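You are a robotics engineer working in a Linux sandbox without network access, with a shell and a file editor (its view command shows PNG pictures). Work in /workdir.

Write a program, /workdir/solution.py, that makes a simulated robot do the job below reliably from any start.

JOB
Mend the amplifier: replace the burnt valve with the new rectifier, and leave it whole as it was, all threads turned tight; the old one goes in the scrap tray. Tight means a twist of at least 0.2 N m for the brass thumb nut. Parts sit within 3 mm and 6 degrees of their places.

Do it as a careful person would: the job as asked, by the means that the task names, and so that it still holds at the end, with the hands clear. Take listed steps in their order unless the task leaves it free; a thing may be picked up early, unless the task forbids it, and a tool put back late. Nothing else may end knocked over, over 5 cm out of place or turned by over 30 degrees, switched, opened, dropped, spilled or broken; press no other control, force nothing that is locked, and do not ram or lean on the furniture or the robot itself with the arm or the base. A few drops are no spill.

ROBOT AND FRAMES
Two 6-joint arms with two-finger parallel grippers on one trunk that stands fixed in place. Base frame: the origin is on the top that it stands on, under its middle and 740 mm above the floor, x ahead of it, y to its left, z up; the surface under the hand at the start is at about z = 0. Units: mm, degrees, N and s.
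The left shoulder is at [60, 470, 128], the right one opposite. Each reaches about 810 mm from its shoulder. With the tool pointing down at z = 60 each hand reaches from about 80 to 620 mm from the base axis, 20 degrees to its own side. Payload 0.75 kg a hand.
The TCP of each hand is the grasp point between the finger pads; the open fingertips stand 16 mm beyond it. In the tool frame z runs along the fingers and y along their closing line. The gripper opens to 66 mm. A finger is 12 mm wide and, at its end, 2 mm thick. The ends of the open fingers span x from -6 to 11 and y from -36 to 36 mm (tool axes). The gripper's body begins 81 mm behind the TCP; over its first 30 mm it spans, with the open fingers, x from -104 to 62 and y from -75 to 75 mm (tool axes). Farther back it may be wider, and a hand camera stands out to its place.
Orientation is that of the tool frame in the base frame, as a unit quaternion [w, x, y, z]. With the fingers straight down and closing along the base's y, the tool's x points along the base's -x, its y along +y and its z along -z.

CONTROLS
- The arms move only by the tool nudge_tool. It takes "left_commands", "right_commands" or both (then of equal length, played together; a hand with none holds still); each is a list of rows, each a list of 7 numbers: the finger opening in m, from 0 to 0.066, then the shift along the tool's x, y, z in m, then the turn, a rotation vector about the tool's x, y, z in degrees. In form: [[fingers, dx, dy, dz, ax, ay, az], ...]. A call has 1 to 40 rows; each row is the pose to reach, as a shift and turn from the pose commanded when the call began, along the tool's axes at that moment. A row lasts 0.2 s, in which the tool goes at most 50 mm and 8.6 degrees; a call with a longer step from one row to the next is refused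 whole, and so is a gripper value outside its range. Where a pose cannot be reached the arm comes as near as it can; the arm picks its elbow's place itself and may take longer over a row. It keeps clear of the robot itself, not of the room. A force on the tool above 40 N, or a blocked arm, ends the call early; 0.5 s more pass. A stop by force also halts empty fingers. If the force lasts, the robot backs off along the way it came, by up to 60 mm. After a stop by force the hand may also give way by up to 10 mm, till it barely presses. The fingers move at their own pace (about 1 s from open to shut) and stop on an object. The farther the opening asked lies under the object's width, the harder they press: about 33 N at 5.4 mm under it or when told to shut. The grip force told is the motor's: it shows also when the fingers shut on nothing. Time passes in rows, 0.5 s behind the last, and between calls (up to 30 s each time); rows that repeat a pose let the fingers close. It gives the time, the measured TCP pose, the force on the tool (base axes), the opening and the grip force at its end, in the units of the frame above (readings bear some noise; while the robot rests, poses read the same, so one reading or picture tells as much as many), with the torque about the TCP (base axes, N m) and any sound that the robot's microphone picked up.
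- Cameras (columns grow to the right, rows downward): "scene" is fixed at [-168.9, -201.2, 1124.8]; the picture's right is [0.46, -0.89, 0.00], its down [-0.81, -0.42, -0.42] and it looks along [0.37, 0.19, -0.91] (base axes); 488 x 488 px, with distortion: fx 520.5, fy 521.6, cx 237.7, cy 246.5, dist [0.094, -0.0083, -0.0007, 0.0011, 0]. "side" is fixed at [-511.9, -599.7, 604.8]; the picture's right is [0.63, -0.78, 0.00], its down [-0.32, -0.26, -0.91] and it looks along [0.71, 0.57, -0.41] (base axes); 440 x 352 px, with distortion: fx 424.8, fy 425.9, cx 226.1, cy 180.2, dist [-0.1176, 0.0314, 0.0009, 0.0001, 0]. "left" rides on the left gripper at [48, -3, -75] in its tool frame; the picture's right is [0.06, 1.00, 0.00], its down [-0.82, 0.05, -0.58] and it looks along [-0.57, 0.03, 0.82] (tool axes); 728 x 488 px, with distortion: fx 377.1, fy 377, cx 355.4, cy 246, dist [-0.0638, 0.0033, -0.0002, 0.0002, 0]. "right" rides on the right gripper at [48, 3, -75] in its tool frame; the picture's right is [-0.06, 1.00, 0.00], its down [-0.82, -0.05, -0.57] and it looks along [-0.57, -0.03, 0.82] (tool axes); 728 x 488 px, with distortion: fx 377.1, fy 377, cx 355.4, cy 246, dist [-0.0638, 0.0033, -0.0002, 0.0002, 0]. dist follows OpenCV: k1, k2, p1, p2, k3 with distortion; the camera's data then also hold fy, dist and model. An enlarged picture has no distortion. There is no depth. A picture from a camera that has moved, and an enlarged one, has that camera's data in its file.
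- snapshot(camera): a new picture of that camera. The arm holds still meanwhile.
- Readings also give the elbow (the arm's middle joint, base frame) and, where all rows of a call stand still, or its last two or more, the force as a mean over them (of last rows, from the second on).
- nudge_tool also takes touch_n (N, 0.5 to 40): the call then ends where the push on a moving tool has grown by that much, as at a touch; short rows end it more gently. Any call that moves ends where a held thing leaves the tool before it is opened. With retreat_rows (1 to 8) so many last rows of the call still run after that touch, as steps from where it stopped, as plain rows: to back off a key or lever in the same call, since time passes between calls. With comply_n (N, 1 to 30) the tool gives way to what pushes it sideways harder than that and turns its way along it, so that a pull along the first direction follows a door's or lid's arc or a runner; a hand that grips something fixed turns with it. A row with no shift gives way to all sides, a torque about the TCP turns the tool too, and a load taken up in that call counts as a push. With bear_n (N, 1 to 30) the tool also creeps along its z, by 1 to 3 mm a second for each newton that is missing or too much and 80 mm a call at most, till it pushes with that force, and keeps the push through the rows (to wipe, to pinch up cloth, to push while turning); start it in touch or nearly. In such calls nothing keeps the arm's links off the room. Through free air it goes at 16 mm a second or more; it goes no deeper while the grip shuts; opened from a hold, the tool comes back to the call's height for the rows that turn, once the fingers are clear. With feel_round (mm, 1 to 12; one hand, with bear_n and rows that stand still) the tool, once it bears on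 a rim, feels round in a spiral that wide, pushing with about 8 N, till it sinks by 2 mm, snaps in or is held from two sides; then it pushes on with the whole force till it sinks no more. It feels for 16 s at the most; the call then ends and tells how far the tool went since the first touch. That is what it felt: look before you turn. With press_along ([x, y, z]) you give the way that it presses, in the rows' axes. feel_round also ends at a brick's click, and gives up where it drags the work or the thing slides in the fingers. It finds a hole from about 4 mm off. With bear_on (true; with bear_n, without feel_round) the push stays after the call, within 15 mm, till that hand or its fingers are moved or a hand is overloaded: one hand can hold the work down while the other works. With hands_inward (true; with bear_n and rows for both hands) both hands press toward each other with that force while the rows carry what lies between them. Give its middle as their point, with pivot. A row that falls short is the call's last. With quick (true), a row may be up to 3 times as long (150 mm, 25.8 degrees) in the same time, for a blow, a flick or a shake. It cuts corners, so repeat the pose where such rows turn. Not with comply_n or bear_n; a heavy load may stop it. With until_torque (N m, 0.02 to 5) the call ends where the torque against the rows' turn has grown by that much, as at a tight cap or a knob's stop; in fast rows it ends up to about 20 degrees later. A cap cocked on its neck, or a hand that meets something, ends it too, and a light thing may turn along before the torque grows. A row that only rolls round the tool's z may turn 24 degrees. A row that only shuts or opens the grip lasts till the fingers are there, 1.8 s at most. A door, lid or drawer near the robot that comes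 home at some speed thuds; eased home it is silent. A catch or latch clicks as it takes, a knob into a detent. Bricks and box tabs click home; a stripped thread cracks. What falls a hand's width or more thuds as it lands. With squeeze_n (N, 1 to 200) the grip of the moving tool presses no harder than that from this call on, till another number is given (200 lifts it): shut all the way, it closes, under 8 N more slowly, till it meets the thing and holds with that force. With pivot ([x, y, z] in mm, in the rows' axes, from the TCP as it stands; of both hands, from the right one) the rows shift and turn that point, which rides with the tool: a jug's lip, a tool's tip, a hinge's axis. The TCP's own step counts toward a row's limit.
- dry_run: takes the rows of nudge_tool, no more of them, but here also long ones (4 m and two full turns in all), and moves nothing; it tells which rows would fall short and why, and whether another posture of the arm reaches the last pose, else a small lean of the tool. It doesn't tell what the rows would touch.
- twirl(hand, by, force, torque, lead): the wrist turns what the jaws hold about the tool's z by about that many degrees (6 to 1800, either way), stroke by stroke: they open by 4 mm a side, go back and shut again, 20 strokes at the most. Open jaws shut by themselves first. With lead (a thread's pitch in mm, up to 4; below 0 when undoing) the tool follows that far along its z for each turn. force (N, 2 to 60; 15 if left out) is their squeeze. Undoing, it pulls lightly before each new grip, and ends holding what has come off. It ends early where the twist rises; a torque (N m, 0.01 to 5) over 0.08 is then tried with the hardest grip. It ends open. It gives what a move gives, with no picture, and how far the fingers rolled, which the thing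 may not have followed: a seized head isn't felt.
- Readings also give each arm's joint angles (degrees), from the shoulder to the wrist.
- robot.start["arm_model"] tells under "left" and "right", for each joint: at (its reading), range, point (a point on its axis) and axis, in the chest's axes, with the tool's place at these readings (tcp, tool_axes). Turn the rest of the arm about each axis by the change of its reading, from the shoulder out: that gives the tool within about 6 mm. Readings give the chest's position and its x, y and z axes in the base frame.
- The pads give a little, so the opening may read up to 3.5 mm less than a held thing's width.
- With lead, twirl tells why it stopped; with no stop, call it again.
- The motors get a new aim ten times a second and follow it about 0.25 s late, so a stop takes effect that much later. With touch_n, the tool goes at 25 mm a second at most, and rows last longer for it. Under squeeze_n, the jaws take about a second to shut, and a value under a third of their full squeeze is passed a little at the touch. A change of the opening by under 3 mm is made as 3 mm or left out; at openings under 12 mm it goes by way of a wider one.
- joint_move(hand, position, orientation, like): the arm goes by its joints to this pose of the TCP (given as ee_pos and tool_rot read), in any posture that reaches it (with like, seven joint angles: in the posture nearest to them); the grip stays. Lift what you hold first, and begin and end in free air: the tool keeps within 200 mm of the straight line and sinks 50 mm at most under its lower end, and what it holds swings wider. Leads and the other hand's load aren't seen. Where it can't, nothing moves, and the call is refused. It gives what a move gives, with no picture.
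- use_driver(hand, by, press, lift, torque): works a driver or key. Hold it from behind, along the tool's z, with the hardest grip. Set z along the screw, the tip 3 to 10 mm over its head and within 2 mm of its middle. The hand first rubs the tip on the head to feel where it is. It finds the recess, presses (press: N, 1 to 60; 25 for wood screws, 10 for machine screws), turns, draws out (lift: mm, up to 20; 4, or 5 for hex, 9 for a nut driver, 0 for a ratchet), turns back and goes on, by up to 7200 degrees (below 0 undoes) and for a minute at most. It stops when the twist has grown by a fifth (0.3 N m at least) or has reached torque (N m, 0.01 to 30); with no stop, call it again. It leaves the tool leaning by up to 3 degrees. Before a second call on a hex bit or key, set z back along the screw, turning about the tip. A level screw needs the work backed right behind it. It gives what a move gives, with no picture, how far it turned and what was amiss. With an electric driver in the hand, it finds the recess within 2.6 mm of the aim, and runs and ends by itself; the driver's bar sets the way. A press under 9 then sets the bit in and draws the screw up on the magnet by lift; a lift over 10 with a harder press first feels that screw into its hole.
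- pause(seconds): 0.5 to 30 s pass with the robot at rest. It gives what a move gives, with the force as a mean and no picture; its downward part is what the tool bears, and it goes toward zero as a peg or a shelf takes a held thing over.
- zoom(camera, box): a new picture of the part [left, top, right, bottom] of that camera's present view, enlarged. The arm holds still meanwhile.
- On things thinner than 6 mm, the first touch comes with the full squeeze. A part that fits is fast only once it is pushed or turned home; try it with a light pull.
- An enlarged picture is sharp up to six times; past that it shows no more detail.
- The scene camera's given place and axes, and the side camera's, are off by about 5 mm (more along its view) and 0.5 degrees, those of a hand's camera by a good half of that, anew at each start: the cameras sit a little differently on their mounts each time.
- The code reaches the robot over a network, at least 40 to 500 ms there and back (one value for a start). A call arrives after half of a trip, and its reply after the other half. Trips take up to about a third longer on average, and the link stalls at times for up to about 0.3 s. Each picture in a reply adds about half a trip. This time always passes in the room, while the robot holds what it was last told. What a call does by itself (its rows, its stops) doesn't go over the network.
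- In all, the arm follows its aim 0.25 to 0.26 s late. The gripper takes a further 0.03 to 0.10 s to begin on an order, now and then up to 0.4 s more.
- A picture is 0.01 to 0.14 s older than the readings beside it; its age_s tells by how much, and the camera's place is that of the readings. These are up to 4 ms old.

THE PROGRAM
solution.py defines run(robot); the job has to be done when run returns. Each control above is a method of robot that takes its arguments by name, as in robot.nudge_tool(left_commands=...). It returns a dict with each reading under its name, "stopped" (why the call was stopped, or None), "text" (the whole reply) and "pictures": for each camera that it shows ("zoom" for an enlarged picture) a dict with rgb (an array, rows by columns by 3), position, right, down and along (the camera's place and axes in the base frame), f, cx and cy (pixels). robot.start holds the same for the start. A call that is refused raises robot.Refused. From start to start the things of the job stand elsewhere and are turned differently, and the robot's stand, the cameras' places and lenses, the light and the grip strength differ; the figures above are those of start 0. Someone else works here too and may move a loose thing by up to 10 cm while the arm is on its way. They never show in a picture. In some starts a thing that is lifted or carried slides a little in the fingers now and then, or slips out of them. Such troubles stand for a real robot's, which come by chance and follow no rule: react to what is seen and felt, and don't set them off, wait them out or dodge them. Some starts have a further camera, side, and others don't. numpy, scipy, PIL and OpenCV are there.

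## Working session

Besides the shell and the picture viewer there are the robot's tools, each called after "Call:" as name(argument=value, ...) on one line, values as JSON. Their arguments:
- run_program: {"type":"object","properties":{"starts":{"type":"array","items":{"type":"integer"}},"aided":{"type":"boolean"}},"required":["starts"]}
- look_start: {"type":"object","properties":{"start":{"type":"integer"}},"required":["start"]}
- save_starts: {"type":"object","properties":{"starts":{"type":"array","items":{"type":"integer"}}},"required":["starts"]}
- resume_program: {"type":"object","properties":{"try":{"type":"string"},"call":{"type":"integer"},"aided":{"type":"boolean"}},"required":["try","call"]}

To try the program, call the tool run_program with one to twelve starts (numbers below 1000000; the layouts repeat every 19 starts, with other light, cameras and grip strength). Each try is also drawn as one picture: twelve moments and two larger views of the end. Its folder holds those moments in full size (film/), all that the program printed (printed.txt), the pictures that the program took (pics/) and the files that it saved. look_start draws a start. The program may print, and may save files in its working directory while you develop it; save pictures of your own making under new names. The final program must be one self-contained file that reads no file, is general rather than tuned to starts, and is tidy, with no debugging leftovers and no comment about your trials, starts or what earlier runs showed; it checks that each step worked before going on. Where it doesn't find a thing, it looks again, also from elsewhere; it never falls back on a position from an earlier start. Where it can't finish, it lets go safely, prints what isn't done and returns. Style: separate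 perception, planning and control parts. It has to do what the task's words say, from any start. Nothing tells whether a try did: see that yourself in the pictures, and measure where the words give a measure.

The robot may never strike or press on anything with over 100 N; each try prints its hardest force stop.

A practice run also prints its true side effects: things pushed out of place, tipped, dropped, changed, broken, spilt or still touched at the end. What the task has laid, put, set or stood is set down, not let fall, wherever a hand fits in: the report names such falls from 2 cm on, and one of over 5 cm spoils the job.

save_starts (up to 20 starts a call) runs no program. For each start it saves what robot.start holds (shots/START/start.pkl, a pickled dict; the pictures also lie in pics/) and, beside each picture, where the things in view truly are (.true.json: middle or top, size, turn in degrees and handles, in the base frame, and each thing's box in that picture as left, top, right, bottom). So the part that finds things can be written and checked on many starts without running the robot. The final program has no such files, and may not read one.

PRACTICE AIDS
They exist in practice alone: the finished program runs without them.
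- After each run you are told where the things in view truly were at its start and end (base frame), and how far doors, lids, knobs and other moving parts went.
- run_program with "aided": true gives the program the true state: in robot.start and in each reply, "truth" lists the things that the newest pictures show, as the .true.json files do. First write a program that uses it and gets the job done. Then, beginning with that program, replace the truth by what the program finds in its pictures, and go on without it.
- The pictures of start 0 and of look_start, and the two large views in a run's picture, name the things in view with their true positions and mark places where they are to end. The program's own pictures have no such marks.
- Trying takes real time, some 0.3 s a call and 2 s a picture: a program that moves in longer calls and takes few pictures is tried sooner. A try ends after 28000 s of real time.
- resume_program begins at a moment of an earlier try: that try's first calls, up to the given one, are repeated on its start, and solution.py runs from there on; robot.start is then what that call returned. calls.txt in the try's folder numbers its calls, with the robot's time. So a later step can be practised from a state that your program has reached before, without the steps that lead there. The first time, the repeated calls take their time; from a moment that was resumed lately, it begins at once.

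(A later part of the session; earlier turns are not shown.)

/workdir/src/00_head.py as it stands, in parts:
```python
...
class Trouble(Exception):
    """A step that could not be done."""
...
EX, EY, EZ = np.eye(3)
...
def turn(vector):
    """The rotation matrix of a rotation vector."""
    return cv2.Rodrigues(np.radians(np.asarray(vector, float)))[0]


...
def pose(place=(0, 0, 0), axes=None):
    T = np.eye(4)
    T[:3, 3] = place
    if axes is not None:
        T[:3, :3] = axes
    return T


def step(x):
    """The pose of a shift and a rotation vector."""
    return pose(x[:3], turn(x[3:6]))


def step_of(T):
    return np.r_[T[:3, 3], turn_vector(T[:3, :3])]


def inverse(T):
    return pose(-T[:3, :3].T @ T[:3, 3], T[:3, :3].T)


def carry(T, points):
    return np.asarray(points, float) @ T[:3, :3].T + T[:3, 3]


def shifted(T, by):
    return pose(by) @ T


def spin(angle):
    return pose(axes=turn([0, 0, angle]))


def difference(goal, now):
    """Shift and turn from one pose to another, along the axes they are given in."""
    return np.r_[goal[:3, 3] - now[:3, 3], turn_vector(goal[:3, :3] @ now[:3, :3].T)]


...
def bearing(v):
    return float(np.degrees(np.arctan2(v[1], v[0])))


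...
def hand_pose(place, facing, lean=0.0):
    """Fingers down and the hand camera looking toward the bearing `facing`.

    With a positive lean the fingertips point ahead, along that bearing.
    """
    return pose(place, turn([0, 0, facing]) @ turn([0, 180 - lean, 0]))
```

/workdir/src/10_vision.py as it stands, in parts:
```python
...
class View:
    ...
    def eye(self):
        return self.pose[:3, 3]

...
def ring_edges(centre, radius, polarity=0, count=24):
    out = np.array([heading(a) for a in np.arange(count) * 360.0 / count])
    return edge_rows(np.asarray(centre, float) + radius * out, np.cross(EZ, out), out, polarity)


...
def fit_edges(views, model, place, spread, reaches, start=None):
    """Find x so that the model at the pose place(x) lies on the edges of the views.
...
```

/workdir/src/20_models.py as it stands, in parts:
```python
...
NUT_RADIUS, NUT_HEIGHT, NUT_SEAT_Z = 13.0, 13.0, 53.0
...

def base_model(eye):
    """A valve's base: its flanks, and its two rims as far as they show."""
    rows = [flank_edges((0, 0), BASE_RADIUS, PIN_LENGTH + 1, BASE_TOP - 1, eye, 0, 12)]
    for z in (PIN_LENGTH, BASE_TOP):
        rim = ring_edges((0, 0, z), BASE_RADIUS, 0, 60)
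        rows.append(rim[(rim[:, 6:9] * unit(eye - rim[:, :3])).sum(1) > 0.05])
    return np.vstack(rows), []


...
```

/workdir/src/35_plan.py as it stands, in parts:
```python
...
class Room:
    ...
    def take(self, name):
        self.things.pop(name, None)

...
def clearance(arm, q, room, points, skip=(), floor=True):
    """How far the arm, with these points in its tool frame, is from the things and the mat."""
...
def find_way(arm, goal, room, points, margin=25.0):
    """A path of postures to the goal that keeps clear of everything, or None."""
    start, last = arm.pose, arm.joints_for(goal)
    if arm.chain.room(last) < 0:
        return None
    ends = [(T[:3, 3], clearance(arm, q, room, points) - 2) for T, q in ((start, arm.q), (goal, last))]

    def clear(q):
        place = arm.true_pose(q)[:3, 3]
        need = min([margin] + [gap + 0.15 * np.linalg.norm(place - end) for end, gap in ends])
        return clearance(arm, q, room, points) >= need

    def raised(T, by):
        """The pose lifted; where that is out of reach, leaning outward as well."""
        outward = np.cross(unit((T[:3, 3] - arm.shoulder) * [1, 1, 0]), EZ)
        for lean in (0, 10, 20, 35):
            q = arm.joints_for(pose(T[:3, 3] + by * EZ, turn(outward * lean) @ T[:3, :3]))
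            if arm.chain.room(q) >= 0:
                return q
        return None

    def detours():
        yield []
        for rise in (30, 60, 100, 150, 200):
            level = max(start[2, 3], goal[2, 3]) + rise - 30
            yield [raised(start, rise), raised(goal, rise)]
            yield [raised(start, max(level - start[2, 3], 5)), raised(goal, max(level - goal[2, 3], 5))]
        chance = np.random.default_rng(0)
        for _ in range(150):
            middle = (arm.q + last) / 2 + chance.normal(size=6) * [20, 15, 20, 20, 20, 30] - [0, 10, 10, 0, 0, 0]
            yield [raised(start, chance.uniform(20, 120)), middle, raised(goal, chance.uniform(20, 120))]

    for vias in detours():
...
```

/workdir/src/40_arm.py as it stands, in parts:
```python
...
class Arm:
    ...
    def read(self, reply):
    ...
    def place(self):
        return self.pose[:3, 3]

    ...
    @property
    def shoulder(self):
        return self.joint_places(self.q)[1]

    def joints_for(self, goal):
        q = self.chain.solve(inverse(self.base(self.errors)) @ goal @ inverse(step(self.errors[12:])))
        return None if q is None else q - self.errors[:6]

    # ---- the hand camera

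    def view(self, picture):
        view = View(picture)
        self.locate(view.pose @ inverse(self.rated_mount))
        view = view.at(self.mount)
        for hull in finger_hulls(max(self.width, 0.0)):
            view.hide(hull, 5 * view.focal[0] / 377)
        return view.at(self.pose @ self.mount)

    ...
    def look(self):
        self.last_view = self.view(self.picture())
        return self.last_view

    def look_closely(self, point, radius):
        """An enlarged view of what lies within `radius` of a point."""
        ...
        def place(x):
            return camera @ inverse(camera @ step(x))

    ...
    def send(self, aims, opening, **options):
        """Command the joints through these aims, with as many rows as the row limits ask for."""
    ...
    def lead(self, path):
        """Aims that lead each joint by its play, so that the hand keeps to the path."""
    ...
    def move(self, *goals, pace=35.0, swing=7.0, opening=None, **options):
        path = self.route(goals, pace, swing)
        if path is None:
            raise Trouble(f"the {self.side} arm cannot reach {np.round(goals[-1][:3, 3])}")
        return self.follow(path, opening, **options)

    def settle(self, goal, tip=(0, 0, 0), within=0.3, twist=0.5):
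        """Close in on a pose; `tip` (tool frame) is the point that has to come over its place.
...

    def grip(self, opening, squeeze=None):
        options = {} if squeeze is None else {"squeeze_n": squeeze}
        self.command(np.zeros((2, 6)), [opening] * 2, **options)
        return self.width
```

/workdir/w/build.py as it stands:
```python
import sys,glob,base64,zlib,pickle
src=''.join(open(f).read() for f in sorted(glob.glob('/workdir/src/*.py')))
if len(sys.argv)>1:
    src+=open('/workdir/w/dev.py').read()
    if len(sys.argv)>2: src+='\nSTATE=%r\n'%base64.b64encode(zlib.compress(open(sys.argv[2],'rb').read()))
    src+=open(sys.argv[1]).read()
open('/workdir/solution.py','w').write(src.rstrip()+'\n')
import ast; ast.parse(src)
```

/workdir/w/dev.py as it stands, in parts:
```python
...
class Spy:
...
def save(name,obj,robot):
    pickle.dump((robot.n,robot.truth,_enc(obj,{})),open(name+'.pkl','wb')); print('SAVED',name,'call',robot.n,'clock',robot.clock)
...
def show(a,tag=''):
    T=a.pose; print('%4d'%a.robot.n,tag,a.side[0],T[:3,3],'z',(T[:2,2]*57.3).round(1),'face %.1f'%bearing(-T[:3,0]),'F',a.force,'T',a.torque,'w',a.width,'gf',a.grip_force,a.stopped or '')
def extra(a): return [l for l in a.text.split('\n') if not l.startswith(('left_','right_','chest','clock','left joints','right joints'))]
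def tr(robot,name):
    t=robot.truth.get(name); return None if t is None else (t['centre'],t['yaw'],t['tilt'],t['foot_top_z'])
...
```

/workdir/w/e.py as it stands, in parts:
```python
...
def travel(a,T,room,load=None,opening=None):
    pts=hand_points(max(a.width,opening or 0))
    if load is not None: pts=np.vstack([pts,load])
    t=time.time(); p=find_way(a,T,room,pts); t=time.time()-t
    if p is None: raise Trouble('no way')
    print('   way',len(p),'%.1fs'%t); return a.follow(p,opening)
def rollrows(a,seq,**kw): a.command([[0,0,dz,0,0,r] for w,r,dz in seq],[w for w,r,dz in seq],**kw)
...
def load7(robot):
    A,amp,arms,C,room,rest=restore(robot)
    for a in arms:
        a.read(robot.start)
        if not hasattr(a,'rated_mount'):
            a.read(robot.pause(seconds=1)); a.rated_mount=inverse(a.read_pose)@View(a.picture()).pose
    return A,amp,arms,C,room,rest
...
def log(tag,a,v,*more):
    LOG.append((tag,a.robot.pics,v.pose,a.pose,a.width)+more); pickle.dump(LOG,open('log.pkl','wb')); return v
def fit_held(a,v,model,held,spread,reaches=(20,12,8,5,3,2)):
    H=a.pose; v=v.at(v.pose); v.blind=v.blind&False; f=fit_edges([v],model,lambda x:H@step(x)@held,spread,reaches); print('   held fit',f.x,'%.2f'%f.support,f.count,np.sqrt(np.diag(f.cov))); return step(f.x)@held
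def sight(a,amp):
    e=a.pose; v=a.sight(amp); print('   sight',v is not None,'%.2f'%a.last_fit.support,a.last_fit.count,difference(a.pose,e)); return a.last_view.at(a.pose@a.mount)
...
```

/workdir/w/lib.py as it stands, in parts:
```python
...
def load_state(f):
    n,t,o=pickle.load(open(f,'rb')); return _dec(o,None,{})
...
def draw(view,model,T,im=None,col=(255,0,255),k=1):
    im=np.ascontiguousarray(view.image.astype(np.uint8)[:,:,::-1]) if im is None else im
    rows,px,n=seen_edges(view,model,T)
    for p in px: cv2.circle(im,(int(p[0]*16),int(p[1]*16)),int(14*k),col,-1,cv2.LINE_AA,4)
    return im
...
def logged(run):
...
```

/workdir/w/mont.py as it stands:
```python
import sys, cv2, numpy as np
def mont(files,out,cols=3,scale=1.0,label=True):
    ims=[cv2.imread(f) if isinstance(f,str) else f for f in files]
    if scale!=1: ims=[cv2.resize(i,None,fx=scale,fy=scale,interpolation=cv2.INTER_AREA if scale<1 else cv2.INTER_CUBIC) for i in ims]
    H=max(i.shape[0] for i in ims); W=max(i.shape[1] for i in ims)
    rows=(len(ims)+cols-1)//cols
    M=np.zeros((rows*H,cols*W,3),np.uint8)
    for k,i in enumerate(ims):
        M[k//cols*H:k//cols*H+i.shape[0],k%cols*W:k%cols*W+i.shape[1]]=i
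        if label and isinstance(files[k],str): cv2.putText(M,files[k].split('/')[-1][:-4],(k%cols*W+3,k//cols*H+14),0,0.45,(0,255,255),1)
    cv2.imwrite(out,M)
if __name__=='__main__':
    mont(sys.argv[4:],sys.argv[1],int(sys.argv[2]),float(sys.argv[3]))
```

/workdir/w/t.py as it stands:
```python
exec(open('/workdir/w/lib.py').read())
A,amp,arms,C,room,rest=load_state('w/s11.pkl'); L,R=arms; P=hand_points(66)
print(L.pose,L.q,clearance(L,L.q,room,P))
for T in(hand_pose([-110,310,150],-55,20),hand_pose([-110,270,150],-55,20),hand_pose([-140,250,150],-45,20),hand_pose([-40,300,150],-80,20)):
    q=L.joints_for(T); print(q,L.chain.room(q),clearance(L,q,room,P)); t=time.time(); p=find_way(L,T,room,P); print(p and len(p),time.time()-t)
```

```bash
cd /workdir; python3 - <<'E'
p='src/35_plan.py'; s=open(p).read()
s=s.replace('''    def raised(T, by):
        """The pose lifted; where that is out of reach, leaning outward as well."""''','''    def raised(T, by, aside=(0, 0)):
        """The pose lifted; where that is out of reach, leaning outward as well."""''')
s=s.replace("pose(T[:3, 3] + by * EZ, turn(outward","pose(T[:3, 3] + np.r_[aside, by], turn(outward")
s=s.replace('''        for _ in range(150):
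            middle = (arm.q + last) / 2 + chance.normal(size=6) * [20, 15, 20, 20, 20, 30] - [0, 10, 10, 0, 0, 0]
            yield [raised(start, chance.uniform(20, 120)), middle, raised(goal, chance.uniform(20, 120))]
''','''        for k in range(300):
            first, third = (raised(T, chance.uniform(10, 120), chance.normal(size=2) * 40) for T in (start, goal))
            middle = (arm.q + last) / 2 + chance.normal(size=6) * [20, 15, 20, 20, 20, 30] - [0, 10, 10, 0, 0, 0]
            yield [first, middle, third] if k % 2 else [first, third]
''')
s=s.replace('''    if arm.chain.room(last) < 0:
        return None
    ends =''','''    if arm.chain.room(last) < 0 or clearance(arm, last, room, points) <= 0:
        return None
    ends =''')
open(p,'w').write(s)
E
python3 w/t.py; sed -i 's/hand_pose(\[-110,310,150\],-55,20)/hand_pose([-110,270,150],-55,20)/' w/e.py; python3 w/build.py w/e.py w/s11.pkl
```

```text
[[ -0.87   0.26   0.41 -81.97]
 [  0.24   0.96  -0.12  19.35]
 [ -0.43  -0.01  -0.9  127.33]
 [  0.     0.     0.     1.  ]] [ 97.92  25.27  77.7  -28.64  75.25  89.67] -0.0003526317603927964
[107.45 -38.45 140.58 -19.72  66.94  58.22] 36.418609888887005 53.64560132534288
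14 0.3771681785583496
[104.01 -29.66 135.38 -19.5   62.54  55.82] 41.61889098221937 90.85216382133842
12 0.3703925609588623
[111.94 -21.63 129.47 -22.74  65.97  74.74] 47.52678229474864 105.08401639717256
12 0.35686635971069336
[ 70.46 -38.13 140.45   1.15  58.86 -10.52] 36.54842346191643 67.46411160610138
10 0.06335663795471191
```

Call:
resume_program(try="017_start0", call=384, aided=true)

```text
start 0: the program ran to its end; ended at 895 s after 44 calls; force stops 0; side effects: none; picture: runs/019_start0/film.png
truly, at the start (base frame, mm): valve cage middle [165.0, -40.0, 103.0], turned -90.0 degrees; output valve middle [165.0, 6.0, 99.0], turned -90.0 degrees; output valve middle [165.0, -86.0, 99.0], turned -90.0 degrees; rectifier middle [88.0, 211.0, 14.0], turned -136.0 degrees; brass thumb nut middle [165.0, 72.0, 60.0], turned -90.0 degrees; brass thumb nut middle [165.0, -152.0, 60.0], turned -90.0 degrees; burnt valve middle [165.0, -40.0, 99.0], turned -90.0 degrees; amp scrap top [265.0, -320.0, 4.0], turned -90.0 degrees; scrap tray middle [265.0, -320.0, 15.0], turned -90.0 degrees; leaflet middle [402.0, 215.0, 133.0], turned -90.0 degrees; amplifier chassis middle [205.0, -40.0, 56.0], turned -90.0 degrees; valve stand middle [235.0, 190.0, 9.0], turned -90.0 degrees; valve socket carton middle [515.0, -500.0, 40.0], turned -94.0 degrees; mixed part carton middle [505.0, 760.0, 50.0], turned -93.0 degrees
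truly, at the end (base frame, mm): valve cage middle [166.0, -41.0, 103.0], turned -90.0 degrees; output valve middle [165.0, 7.0, 99.0], turned -90.0 degrees; output valve middle [165.0, -86.0, 99.0], turned -90.0 degrees; rectifier middle [165.0, -40.0, 99.0], turned -90.0 degrees; brass thumb nut middle [145.0, 289.0, 7.0], turned -90.0 degrees; brass thumb nut middle [146.0, -255.0, 7.0], turned -65.0 degrees; burnt valve middle [264.0, -322.0, 18.0], turned -176.0 degrees; amp scrap top [265.0, -320.0, 4.0], turned -90.0 degrees; amplifier chassis middle [205.0, -40.0, 56.0], turned -90.0 degrees; scrap tray middle [265.0, -320.0, 15.0], turned -90.0 degrees; leaflet middle [402.0, 215.0, 133.0], turned -90.0 degrees; valve stand middle [235.0, 190.0, 9.0], turned -90.0 degrees
47847 208 [-248.13 -198.59  -51.54   -0.21   -0.47   -0.6 ] [0.29 0.18 0.16 0.09 0.11 0.06]
1.0 96 [-248.26 -198.41  -51.45   -0.17   -0.49   -0.66] [0.65 0.3  0.13 0.17 0.25 0.06]
0.4625581436885088
 397 grip r [-249.17 -198.43   90.39] z [ 0.5 -0.6] face 89.1 F [ 2.6 -2.8  1.6] T [0.21 0.16 0.08] w 53.4 gf 33.2 
   held fit [-0.54 -0.24 -0.22  0.12 -0.2   0.02] 0.84 81 [0.31 0.03 0.06 0.29 0.09 0.04]
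 399 lifted r [-250.06 -198.82  117.77] z [ 0.4 -0.9] face 89.3 F [-0.9  0.5 -6.6] T [ 0.07  0.07 -0.05] w 53.4 gf 32.9 
   held fit [ 0.02  0.01  0.   -0.08 -0.03 -0.01] 0.77 74 [0.36 0.03 0.06 0.34 0.1  0.05]
([-86.0, -238.0, 81.0], -90.0, 0, [27.0, 134.0]) [ -84.95 -238.56   79.19] [-249.12 -199.06  -23.8    -0.27   -0.46   -0.44]
   way 27 6.0s
   sight False 0.13 28 [-0.13 -0.45 -0.6  -0.17  0.04  0.01]
   held fit [-2.49  0.04 -0.01 -0.12  0.07 -0.01] 0.68 67 [0.42 0.04 0.07 0.39 0.12 0.06]
405 top [  0.44  -0.6  109.16   0.12  -0.06   0.1 ] [ 3.8 11.   2.1] [-0.06  0.05  0.  ] []
406 low [ 0.63  0.34 22.35  0.48 -0.18  0.24] [0.6 0.3 1.2] [-0.1   0.07  0.04] []
   sight False 0.35 49 [-0.48 -0.42 -0.37 -0.12  0.04  0.05]
409 settled [ 0.32  0.21 16.93  0.05 -0.1  -0.21] [-0.4 -2.3 -1.3] [ 0.06  0.02 -0.05] []
   sight True 0.61 302 [ 1.83  1.15 -2.94  0.5  -0.15  0.33]
observer 0.66189111747851 [ 1.07 -4.52 -0.31  0.24  0.15 -0.15] [ 1.37 -4.31 16.63  0.29  0.05 -0.36] ([165.0, -43.0, 120.0], -90.0, 0, [67.0, 173.0])
SAVED s12 call 411 clock 875.4
412 13 [-0.06  0.09 13.93  0.05 -0.09 -0.15] [0.3 0.3 0.6] [-0.07  0.06 -0.02] []
413 10 [ 0.18  0.26 11.73  0.1  -0.11  0.14] [0.  2.6 6. ] [-0.26  0.07 -0.06] []
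414 7 [ 0.31  1.29 11.74  0.52 -0.2   0.15] [-0.8  0.6  9.4] [-0.33 -0.03  0.17] []
415 4 [ 0.22  1.94 11.76  0.78 -0.12  0.15] [-1.9 -5.7 15. ] [-0.34 -0.05  0.14] []
416 1 [ 0.03  3.65 -0.57  0.43  0.13  0.17] [-0.8  2.  13.3] [-0.37 -0.16  0.05] []
417 -1 [ 0.13  3.53 -0.57  0.38  0.05  0.14] [2.5 5.2 8.4] [0.16 0.27 0.25] []
418 -3 [ 0.48  3.85 -0.55  0.81 -0.08 -0.16] [2.  6.4 9.1] [ 0.28  0.27 -0.03] []
([166.0, -41.0, 103.0], -90.0, 0, [50.0, 156.0])
421 light [ 0.81  2.07 -2.06  0.49 -0.17 -0.12] [0.6 2.5 5.9] [0.17 0.06 0.04] []
422 open [-0.39 -6.77 -9.11 -1.24  0.05 -0.06] [2.  2.5 1.6] [-0.11  0.04  0.08] []
   sight True 0.77 118 [-0.55 -1.03  0.5  -0.09  0.04  0.23]
([166.0, -41.0, 103.0], -90.0, 0, [50.0, 156.0])
   way 10 0.1s
   way 9 0.2s
   sight True 0.83 240 [-0.18  0.39 -0.41 -0.15  0.07 -0.19]
SAVED s13 call 428 clock 894.1
```

```bash
cd /workdir; cp runs/019_start0/s1[23].pkl w/; cat > w/t.py <<'E'
exec(open('/workdir/w/lib.py').read())
vs=logged('019_start0'); print([(v.tag,v.file[-13:]) for v in vs])
A,amp,arms,C,room,rest=load_state('w/s12.pkl'); G=arms[1].G
ims=[]
for v in vs[1:]:
    im=None
    if v.tag in('grip','lifted','above','low'): im=draw(v.raw,cage_model,v.hand@G,col=(0,255,255))
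    if v.tag in('above','low'): im=draw(v,amp,np.eye(4),im)
    ims.append(v.image.astype(np.uint8)[:,:,::-1] if im is None else im)
mont([ims[i] for i in(0,2,3,4,5,6,7,9,10)],'w/a.png',3,0.8)
E
python3 w/t.py
```

```text
[('far', '439_right.png'), ('near', '441_right.png'), ('grip', '449_right.png'), ('lifted', '451_right.png'), ('above', '454_right.png'), ('low', '458_right.png'), ('obs', '/461_left.png'), ('zoom', '/462_zoom.png'), ('zoom', '/471_zoom.png'), ('after', '476_right.png'), ('stud', '479_right.png'), ('zoom', '/480_zoom.png')]
```

View /workdir/w/a.png

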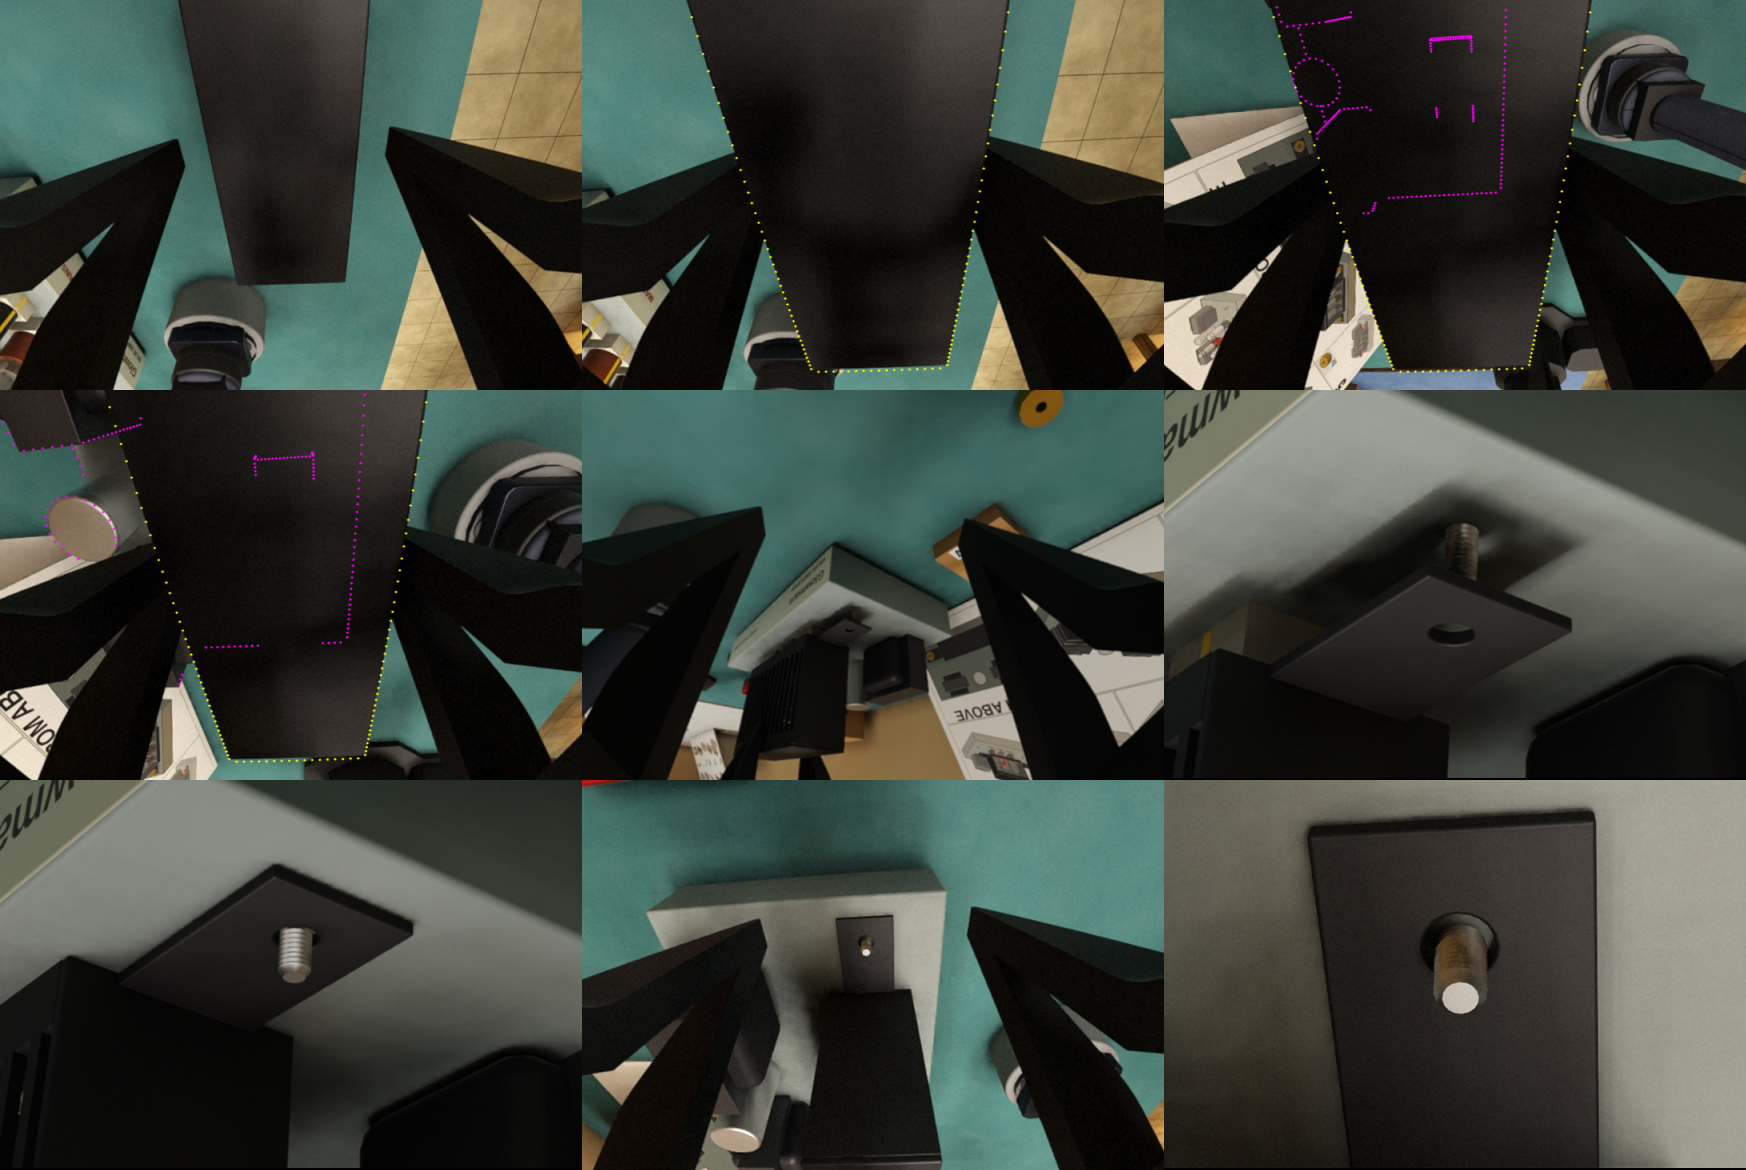

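```bash
cd /workdir
python3 - <<'E'
p='src/40_arm.py'; s=open(p).read()
s=s.replace('''    def grip(self, opening''','''    def touch_down(self, goal, start=4.0, depth=7.0, force=4.0):
        """Lower the hand by small steps until it bears on something; gives its height above the goal."""
        self.move(shifted(goal, start * EZ), pace=4.0)
        free = max(self.force[2], 0.0)
        for z in np.arange(start - 1.5, -depth, -1.5):
            self.send(self.lead([self.reach_for(shifted(goal, z * EZ))])[0], self.opening)
            behind_by = self.place[2] - goal[2, 3] - z
            if self.stopped or behind_by > 4.5 or (self.force[2] - free > force and behind_by > 1.0):
                break
        return self.place[2] - goal[2, 3]

    def relax(self):
        """Take the strain off the joints, so that the hand does not spring when it lets go."""
        self.send([self.q] * 2, self.opening)

    def grip(self, opening''')
s=s.replace('''    # ---- the hand camera
''','''    def reach_for(self, goal):
        q = self.joints_for(goal)
        if q is None:
            raise Trouble(f"the {self.side} arm cannot reach {np.round(goal[:3, 3])}")
        return q

    # ---- the hand camera
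''')
open(p,'w').write(s)
p='src/20_models.py'; s=open(p).read()
s=s.replace('''def base_model(eye):''','''def nut_model(eye):
    """A thumb nut whose underside lies at the origin: its top's rim and its bore."""
    top = NUT_HEIGHT * EZ
    return np.vstack([ring_edges(top, NUT_RADIUS - 0.35, 0, 48), ring_edges(top, 3.2, 1, 24)]), []


def base_model(eye):''')
open(p,'w').write(s)
E
cat w/steps.py > w/e.py; cat >> w/e.py <<'E'
def run(robot):
    robot=Spy(robot); A,amp,arms,C,room,rest=load7(robot); L,R=arms; a=R; e=-1
    N=pose([-19,-215,0]); room.take('nuts'); f0=90
    travel(a,hand_pose([-19,-215,75],f0),room,opening=44); v=log('nut',a,sight(a,amp))
    f=fit_edges([v],nut_model,lambda x:N@step(x),[5,5,1.5,.01,.01,.01],(20,12,8,5,3,2)); N=N@step(f.x); print(f.support,N[:3,3])
    T=hand_pose(N[:3,3]+19.5*EZ,f0); a.move(shifted(T,16*EZ),pace=12); a.settle(shifted(T,16*EZ),within=.6); a.move(T,pace=5); show(a,'at'); a.grip(0,200); show(a,'grip'); G=inverse(a.pose)@N
    a.move(shifted(T,40*EZ)); a.look(); G=fit_held(a,log('zoom',a,a.look_closely(carry(a.pose@G,[0,0,13]),22)),nut_model,G,[2,1,1.5,1,3,.01],(30,20,12,8,5)); print(step_of(G))
    G=pose(G[:3,3],hand_pose([0,0,0],0)[:3,:3].T)
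    def at(z,d): return pose([0,e*112,z])@spin(f0+d)@inverse(G)
    def st(tag): V=a.pose@G; print(robot.n,tag,V[:3,3],V[:2,2]*57.3,'yaw %.1f'%(bearing(V[:3,0])-f0),a.force,a.torque,a.width,a.grip_force,extra(a))
    travel(a,at(85,15),room); log('over',a,sight(a,amp)); a.move(at(67,15),pace=6); log('over',a,sight(a,amp)); a.settle(at(66,15),G[:3,3],within=.3,twist=2); st('ready')
    save('s14',(A,amp,arms,C,room,rest),robot)
    print(a.touch_down(at(59,15),4.5,5)); st('down'); a.look(); print(tr(robot,'nut-1'))
    for k in range(4):
        rollrows(a,[(19,10,0),(19,20,0),(19,30,0),(19,30,0)]); st('turned')
        if k==0: a.relax()
        rollrows(a,[(31,0,0),(31,-15,0),(31,-30,0)]); st('back'); a.look(); z=log('zoom',a,a.look_closely([0,e*112,68],22)); print(tr(robot,'nut-1'))
        rollrows(a,[(19,0,0)]); st('shut')
    rollrows(a,[(31,0,0)])
    s=[(19,0,0),(19,15,0),(19,30,0),(19,30,0),(31,30,0),(31,15,0),(31,0,0)]
    for k in range(9):
        z=59-0.5*k-.4; T=hand_pose([0,e*112,z+19],f0+15); d=difference(T,a.pose)
        if abs(d[:3]).max()>1.6 or abs(d[5])>3: a.settle(T,within=1.0,twist=2)
        rollrows(a,s*5+s[:4],until_torque=0.25); st('strokes'); print(a.stopped); rollrows(a,[(31,0,0),(31,-15,0),(31,-30,0)])
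        a.look(); v=log('zoom',a,a.look_closely([0,e*112,68],22)); N=pose([0,e*112,z-.5])
        f=fit_edges([v],nut_model,lambda x:N@step(x),[1,1,2,.01,.01,.01],(20,12,8,5)); print('  nut',f.support,(N@step(f.x))[:3,3],tr(robot,'nut-1'))
    save('s15',(A,amp,arms,C,room,rest),robot)
E
python3 w/build.py w/e.py w/s13.pkl
```

```text
(no output)
```

Call:
resume_program(try="019_start0", call=428, aided=true)

```text
start 0: the program ran to its end; ended at 1096 s after 93 calls; force stops 0; side effects: none; picture: runs/020_start0/film.png
truly, at the start (base frame, mm): valve cage middle [165.0, -40.0, 103.0], turned -90.0 degrees; output valve middle [165.0, 6.0, 99.0], turned -90.0 degrees; output valve middle [165.0, -86.0, 99.0], turned -90.0 degrees; rectifier middle [88.0, 211.0, 14.0], turned -136.0 degrees; brass thumb nut middle [165.0, 72.0, 60.0], turned -90.0 degrees; brass thumb nut middle [165.0, -152.0, 60.0], turned -90.0 degrees; burnt valve middle [165.0, -40.0, 99.0], turned -90.0 degrees; amp scrap top [265.0, -320.0, 4.0], turned -90.0 degrees; scrap tray middle [265.0, -320.0, 15.0], turned -90.0 degrees; leaflet middle [402.0, 215.0, 133.0], turned -90.0 degrees; amplifier chassis middle [205.0, -40.0, 56.0], turned -90.0 degrees; valve stand middle [235.0, 190.0, 9.0], turned -90.0 degrees; valve socket carton middle [515.0, -500.0, 40.0], turned -94.0 degrees; mixed part carton middle [505.0, 760.0, 50.0], turned -93.0 degrees
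truly, at the end (base frame, mm): valve cage middle [166.0, -41.0, 103.0], turned -90.0 degrees; output valve middle [165.0, 7.0, 99.0], turned -90.0 degrees; output valve middle [165.0, -86.0, 99.0], turned -90.0 degrees; rectifier middle [165.0, -40.0, 99.0], turned -90.0 degrees; brass thumb nut middle [145.0, 289.0, 7.0], turned -90.0 degrees; brass thumb nut middle [165.0, -152.0, 61.0], turned 104.0 degrees; burnt valve middle [264.0, -322.0, 18.0], turned -176.0 degrees; amp scrap top [265.0, -320.0, 4.0], turned -90.0 degrees; amplifier chassis middle [205.0, -40.0, 56.0], turned -90.0 degrees; scrap tray middle [265.0, -320.0, 15.0], turned -90.0 degrees; valve stand middle [235.0, 190.0, 9.0], turned -90.0 degrees; leaflet middle [402.0, 215.0, 133.0], turned -90.0 degrees
 31.0 0.0 []
([165.0, -152.0, 65.0], -134.0, 0, [59.0, 72.0])
475 shut [  -0.5  -109.14   58.9 ] [-0.27 -0.86] yaw 15.8 [ 0.5  3.1 -0.4] [-0.1   0.11  0.01] 23.5 28.7 []
476 turned [   0.32 -109.91   58.91] [-0.46 -0.87] yaw -13.9 [-0.5 -1.2  0. ] [ 0.05 -0.02  0.06] 23.2 27.8 []
477 back [  -0.38 -109.49   59.  ] [-0.33 -0.75] yaw 15.6 [-1.6  1.1 -0.8] [-0.12 -0.04 -0.04] 31.3 0.0 []
([165.0, -152.0, 65.0], -165.0, 0, [59.0, 72.0])
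480 shut [  -0.63 -109.13   59.  ] [-0.2  -0.88] yaw 15.6 [0.5 3.  0.7] [-0.12  0.03  0.  ] 24.4 31.9 []
482 strokes [   0.35 -109.49   59.41] [-0.55 -0.93] yaw -13.5 [-2.1 -1.6  0.8] [ 0.06 -0.28  0.14] 24.1 31.9 []
None
  nut 0.6527777777777778 [  -0.12 -110.98   57.85] ([165.0, -152.0, 65.0], 23.0, 0, [58.0, 71.0])
486 strokes [   0.53 -109.06   59.71] [-0.52 -1.07] yaw -13.9 [-0.6  2.9 -0.8] [-0.15 -0.09  0.13] 24.4 31.8 []
None
  nut 0.6388888888888888 [  -0.24 -111.27   57.93] ([165.0, -152.0, 64.0], -147.0, 0, [58.0, 71.0])
491 strokes [   0.47 -109.     57.92] [-0.19 -0.37] yaw -15.1 [-1.  -0.1  0.2] [-0.17 -0.05  0.07] 24.1 32.1 []
None
  nut 0.5797101449275363 [  -0.28 -111.     57.01] ([165.0, -152.0, 64.0], 39.0, 0, [57.0, 70.0])
496 strokes [   0.15 -110.92   57.67] [0.06 0.23] yaw -15.4 [-1.4 -1.5  1.5] [0.   0.06 0.06] 23.2 20.4 []
None
  nut 0.6944444444444444 [  -0.33 -111.34   56.89] ([165.0, -152.0, 63.0], -123.0, 0, [57.0, 70.0])
500 strokes [   0.06 -110.7    57.46] [0.05 0.18] yaw -15.3 [-2.2 -1.3 -0.8] [-0.06  0.01  0.04] 24.1 31.8 []
None
  nut 0.6111111111111112 [  -0.36 -111.21   56.14] ([165.0, -152.0, 63.0], 68.0, 0, [56.0, 69.0])
505 strokes [  -0.32 -111.7    53.67] [-0.19  0.33] yaw -14.5 [1.8 1.6 1.2] [-0.1   0.07  0.12] 24.1 32.5 []
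None
  nut 0.5735294117647058 [  -0.4  -111.12   55.4 ] ([165.0, -152.0, 62.0], -98.0, 0, [56.0, 69.0])
510 strokes [   0.05 -110.42   52.92] [-0.52  0.02] yaw -14.3 [-0.2 -2.6  1.5] [0.05 0.05 0.11] 23.5 30.0 []
None
  nut 0.5428571428571428 [  -0.33 -111.03   55.05] ([165.0, -152.0, 62.0], 90.0, 0, [55.0, 68.0])
514 strokes [   0.51 -109.56   52.61] [-0.71 -0.21] yaw -14.2 [-0.5 -1.1  0.9] [-0.02 -0.05  0.15] 22.9 20.4 []
None
  nut 0.5588235294117647 [  -0.12 -110.77   54.45] ([165.0, -152.0, 61.0], -84.0, 0, [55.0, 68.0])
518 strokes [   0.45 -110.94   52.12] [-0.54  0.1 ] yaw -14.5 [0.5 0.4 1.9] [-0.14  0.04  0.05] 23.2 27.1 []
None
  nut 0.5972222222222222 [  -0.34 -110.99   53.99] ([165.0, -152.0, 61.0], 104.0, 0, [54.0, 67.0])
SAVED s15 call 521 clock 1095.7
```

```bash
cd /workdir; cp runs/020_start0/s1[45].pkl w/; head -28 runs/020_start0/printed.txt | cut -c1-190; python3 w/mont.py w/a.png 3 0.7 $(ls runs/020_start0/pics/*.png | sed -n '1p;3p;5p;8p;18p;$p')
```

```text
   way 5 0.1s
   sight True 0.92 132 [-0.62 -0.48 -1.18 -0.17  0.11  0.06]
1.0 [ -18.85 -214.43    0.35]
 438 at r [ -18.89 -214.07   20.52] z [-0.1 -0.2] face 90.0 F [-0.7  0.9  3.6] T [-0.07  0.05 -0.05] w 44.1 gf 0.1 
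 439 grip r [ -18.18 -214.99   19.83] z [ 0.1 -0.4] face 90.0 F [ 0.4 -1.2  2.4] T [ 0.11 -0.05  0.02] w 22.6 gf 32.7 
   held fit [-0.8  -0.56  0.32  0.02 -0.55  0.  ] 0.82 59 [0.16 0.1  0.38 0.65 0.8  0.01]
[  -1.68    0.16   19.78 -126.9   126.85   -1.15]
   way 5 0.1s
   sight True 0.74 114 [ 0.12 -0.58 -1.   -0.28  0.04  0.  ]
   sight True 0.75 101 [-0.34 -0.26 -0.61 -0.25  0.06  0.03]
452 ready [  -0.49 -111.48   63.68] [0.04 0.32] yaw 15.3 [0.6 1.2 1.2] [-0.13  0.    0.03] 22.6 33.1 []
SAVED s14 call 452 clock 917.7
0.11927013687477483
458 down [  -0.08 -110.33   59.13] [-0.1  -0.56] yaw 15.2 [-0.9  2.8  4.4] [-0.03 -0.02 -0.04] 22.6 32.7 []
([165.0, -152.0, 65.0], -50.0, 0, [59.0, 72.0])
460 turned [   0.05 -110.83   58.84] [-0.26 -0.54] yaw -14.3 [-0.9  2.6  4.1] [-0.06 -0.06  0.15] 22.9 20.7 []
462 back [   0.11 -109.07   58.82] [-0.28 -0.8 ] yaw 15.2 [ 0.6  4.1 -1.6] [-0.11  0.   -0.07] 31.0 0.0 []
([165.0, -152.0, 65.0], -80.0, 0, [59.0, 72.0])
465 shut [  -0.63 -108.93   58.9 ] [-0.21 -0.86] yaw 15.7 [-0.3  2.4  0. ] [-0.08  0.06 -0.04] 24.4 31.9 []
466 turned [   0.44 -109.29   58.9 ] [-0.49 -0.99] yaw -14.0 [0.2 2.4 0.7] [-0.15  0.03  0.06] 24.4 32.2 []
467 back [  -0.75 -109.69   58.91] [-0.16 -0.71] yaw 15.5 [-0.3 -0.4 -1.2] [ 0.09 -0.09 -0.04] 31.3 0.0 []
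([165.0, -152.0, 65.0], -111.0, 0, [59.0, 72.0])
470 shut [  -0.36 -109.58   59.02] [-0.17 -0.75] yaw 15.6 [-0.9  1.2  0.9] [-0.08 -0.08 -0.03] 24.1 31.4 []
471 turned [  -0.27 -111.03   58.84] [-0.27 -0.53] yaw -13.8 [-0.9  0.   0.4] [-0.16 -0.04  0.12] 23.2 28.5 []
472 back [  -0.26 -109.25   58.9 ] [-0.36 -0.84] yaw 15.3 [-0.4 -1.2 -2.4] [ 0.08 -0.11 -0.03] 31.0 0.0 []
([165.0, -152.0, 65.0], -134.0, 0, [59.0, 72.0])
475 shut [  -0.5  -109.14   58.9 ] [-0.27 -0.86] yaw 15.8 [ 0.5  3.1 -0.4] [-0.1   0.11  0.01] 23.5 28.7 []
476 turned [   0.32 -109.91   58.91] [-0.46 -0.87] yaw -13.9 [-0.5 -1.2  0. ] [ 0.05 -0.02  0.06] 23.2 27.8 []
```

View /workdir/w/a.png

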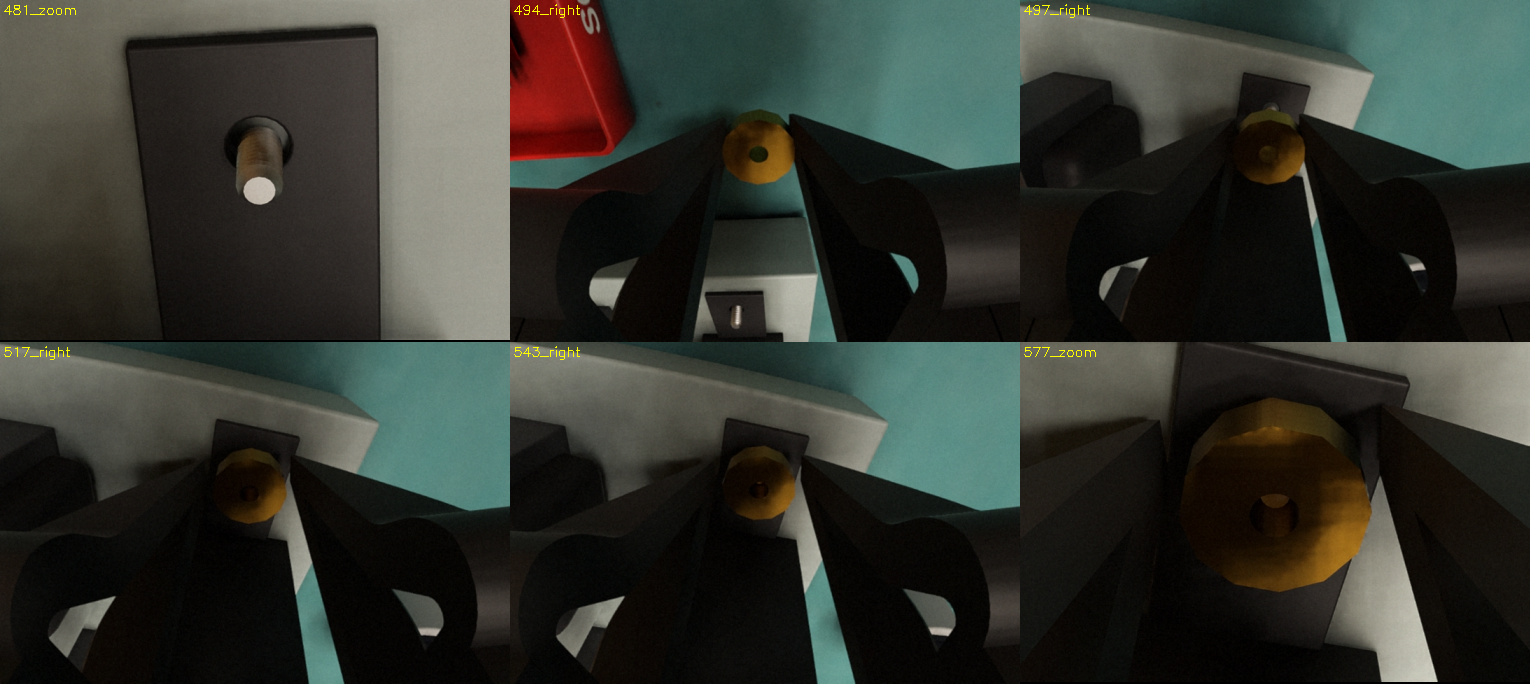

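```bash
cd /workdir
cat w/steps.py > w/e.py; cat >> w/e.py <<'E'
def run(robot):
    robot=Spy(robot); A,amp,arms,C,room,rest=load7(robot); L,R=arms; a=R; e=-1
    def st(tag): print(robot.n,tag,'roll %.2f'%a.q[5],'face %.1f'%bearing(-a.pose[:3,0]),'Tz %.2f'%a.torque[2],a.width,a.grip_force,a.stopped or '',extra(a) or '')
    for k in range(20):
        st('start'); rollrows(a,[(19,r,0) for r in(0,5,10,15,20,25,30,30)],until_torque=0.15); st('stroke')
        if a.stopped or a.torque[2]>0.25: break
        rollrows(a,[(31,0,0),(31,-15,0),(31,-30,0)])
    a.look(); print(tr(robot,'nut-1'))
    save('s16',(A,amp,arms,C,room,rest),robot)
    for j in range(3):
        a.relax(); a.grip(31); a.settle(hand_pose([0,-112,72.5],105),within=1,twist=2); a.grip(0); st('regrip')
        for k in range(15):
            rollrows(a,[(0,2,0)]); st('step')
        a.look(); print(tr(robot,'nut-1'))
    a.relax(); a.grip(40); a.move(shifted(a.pose,30*EZ))
E
python3 w/build.py w/e.py w/s15.pkl
```

```text
(no output)
```

Call:
resume_program(try="020_start0", call=521, aided=true)

```text
start 0: the program ran to its end; ended at 1251 s after 103 calls; force stops 0; side effects: none; picture: runs/021_start0/film.png
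truly, at the start (base frame, mm): valve cage middle [165.0, -40.0, 103.0], turned -90.0 degrees; output valve middle [165.0, 6.0, 99.0], turned -90.0 degrees; output valve middle [165.0, -86.0, 99.0], turned -90.0 degrees; rectifier middle [88.0, 211.0, 14.0], turned -136.0 degrees; brass thumb nut middle [165.0, 72.0, 60.0], turned -90.0 degrees; brass thumb nut middle [165.0, -152.0, 60.0], turned -90.0 degrees; burnt valve middle [165.0, -40.0, 99.0], turned -90.0 degrees; amp scrap top [265.0, -320.0, 4.0], turned -90.0 degrees; scrap tray middle [265.0, -320.0, 15.0], turned -90.0 degrees; leaflet middle [402.0, 215.0, 133.0], turned -90.0 degrees; amplifier chassis middle [205.0, -40.0, 56.0], turned -90.0 degrees; valve stand middle [235.0, 190.0, 9.0], turned -90.0 degrees; valve socket carton middle [515.0, -500.0, 40.0], turned -94.0 degrees; mixed part carton middle [505.0, 760.0, 50.0], turned -93.0 degrees
truly, at the end (base frame, mm): valve cage middle [166.0, -41.0, 103.0], turned -90.0 degrees; output valve middle [165.0, 6.0, 99.0], turned -90.0 degrees; output valve middle [165.0, -86.0, 99.0], turned -90.0 degrees; rectifier middle [165.0, -40.0, 99.0], turned -90.0 degrees; brass thumb nut middle [145.0, 289.0, 7.0], turned -90.0 degrees; brass thumb nut middle [165.0, -152.0, 59.0], turned -87.0 degrees; burnt valve middle [264.0, -322.0, 18.0], turned -176.0 degrees; amp scrap top [265.0, -320.0, 4.0], turned -90.0 degrees; amplifier chassis middle [205.0, -40.0, 56.0], turned -90.0 degrees; scrap tray middle [265.0, -320.0, 15.0], turned -90.0 degrees; valve stand middle [235.0, 190.0, 9.0], turned -90.0 degrees; leaflet middle [402.0, 215.0, 133.0], turned -90.0 degrees

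566 step roll -33.20 face 101.6 Tz 0.25 23.8 33.2  
567 step roll -31.28 face 99.7 Tz 0.15 23.5 33.2  
568 step roll -28.72 face 97.2 Tz 0.21 23.2 33.1  
569 step roll -27.00 face 95.5 Tz 0.13 23.2 32.7  
570 step roll -24.81 face 93.4 Tz 0.26 22.9 32.8  
571 step roll -22.90 face 91.5 Tz 0.29 22.9 32.4  
572 step roll -21.09 face 89.7 Tz 0.25 22.9 32.4  
573 step roll -18.60 face 87.4 Tz 0.31 22.9 32.7  
574 step roll -17.30 face 86.0 Tz 0.42 22.9 32.5  
575 step roll -15.38 face 84.0 Tz 0.33 22.9 32.7  
576 step roll -12.50 face 81.2 Tz 0.27 22.6 33.1  
577 step roll -11.20 face 79.9 Tz 0.39 22.6 33.0  
578 step roll -9.10 face 77.8 Tz 0.38 22.6 33.2  
579 step roll -7.39 face 76.2 Tz 0.40 22.6 32.9  
([165.0, -152.0, 59.0], -82.0, 0, [53.0, 66.0])
584 regrip roll -37.40 face 105.0 Tz 0.01 24.1 32.4  
585 step roll -36.31 face 104.0 Tz 0.44 24.1 33.2  
586 step roll -34.89 face 102.7 Tz 0.51 24.1 33.0  
587 step roll -32.89 face 100.6 Tz 0.49 24.1 32.8  
588 step roll -30.10 face 97.8 Tz 0.16 23.8 33.3  
589 step roll -28.48 face 96.2 Tz 0.30 23.8 32.8  
590 step roll -26.09 face 93.8 Tz 0.18 23.5 33.1  
591 step roll -23.90 face 91.5 Tz 0.29 23.2 33.3  
592 step roll -21.70 face 89.4 Tz 0.23 22.9 33.3  
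593 step roll -20.59 face 88.2 Tz 0.29 22.6 32.9  
594 step roll -18.39 face 86.1 Tz 0.35 22.6 33.6  
595 step roll -16.69 face 84.3 Tz 0.38 22.3 33.9  
596 step roll -14.70 face 82.3 Tz 0.41 22.3 33.4  
597 step roll -12.61 face 80.2 Tz 0.44 22.0 33.6  
598 step roll -10.29 face 78.0 Tz 0.53 22.3 33.0  
599 step roll -8.60 face 76.5 Tz 0.48 22.3 33.0  
([165.0, -152.0, 59.0], -84.0, 0, [53.0, 66.0])
605 regrip roll -37.70 face 105.6 Tz 0.10 23.8 33.2  
606 step roll -36.69 face 104.6 Tz 0.48 23.8 33.1  
607 step roll -34.30 face 102.5 Tz 0.46 24.1 32.8  
608 step roll -32.39 face 100.6 Tz 0.47 24.1 32.9  
609 step roll -30.50 face 98.7 Tz 0.52 24.1 33.1  
610 step roll -28.69 face 96.9 Tz 0.48 24.1 33.3  
611 step roll -26.10 face 94.3 Tz 0.17 24.1 32.5  
612 step roll -24.70 face 92.6 Tz 0.31 23.8 32.8  
613 step roll -21.78 face 89.8 Tz 0.25 23.5 33.3  
614 step roll -20.50 face 88.4 Tz 0.26 23.2 33.1  
615 step roll -18.71 face 86.6 Tz 0.28 22.9 32.5  
616 step roll -16.48 face 84.3 Tz 0.34 22.9 33.4  
617 step roll -14.39 face 82.3 Tz 0.34 22.6 33.1  
618 step roll -12.39 face 80.3 Tz 0.40 22.3 33.1  
619 step roll -10.52 face 78.5 Tz 0.42 22.3 32.6  
620 step roll -8.70 face 76.7 Tz 0.50 22.3 33.0  
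([165.0, -152.0, 59.0], -87.0, 0, [53.0, 66.0])
```

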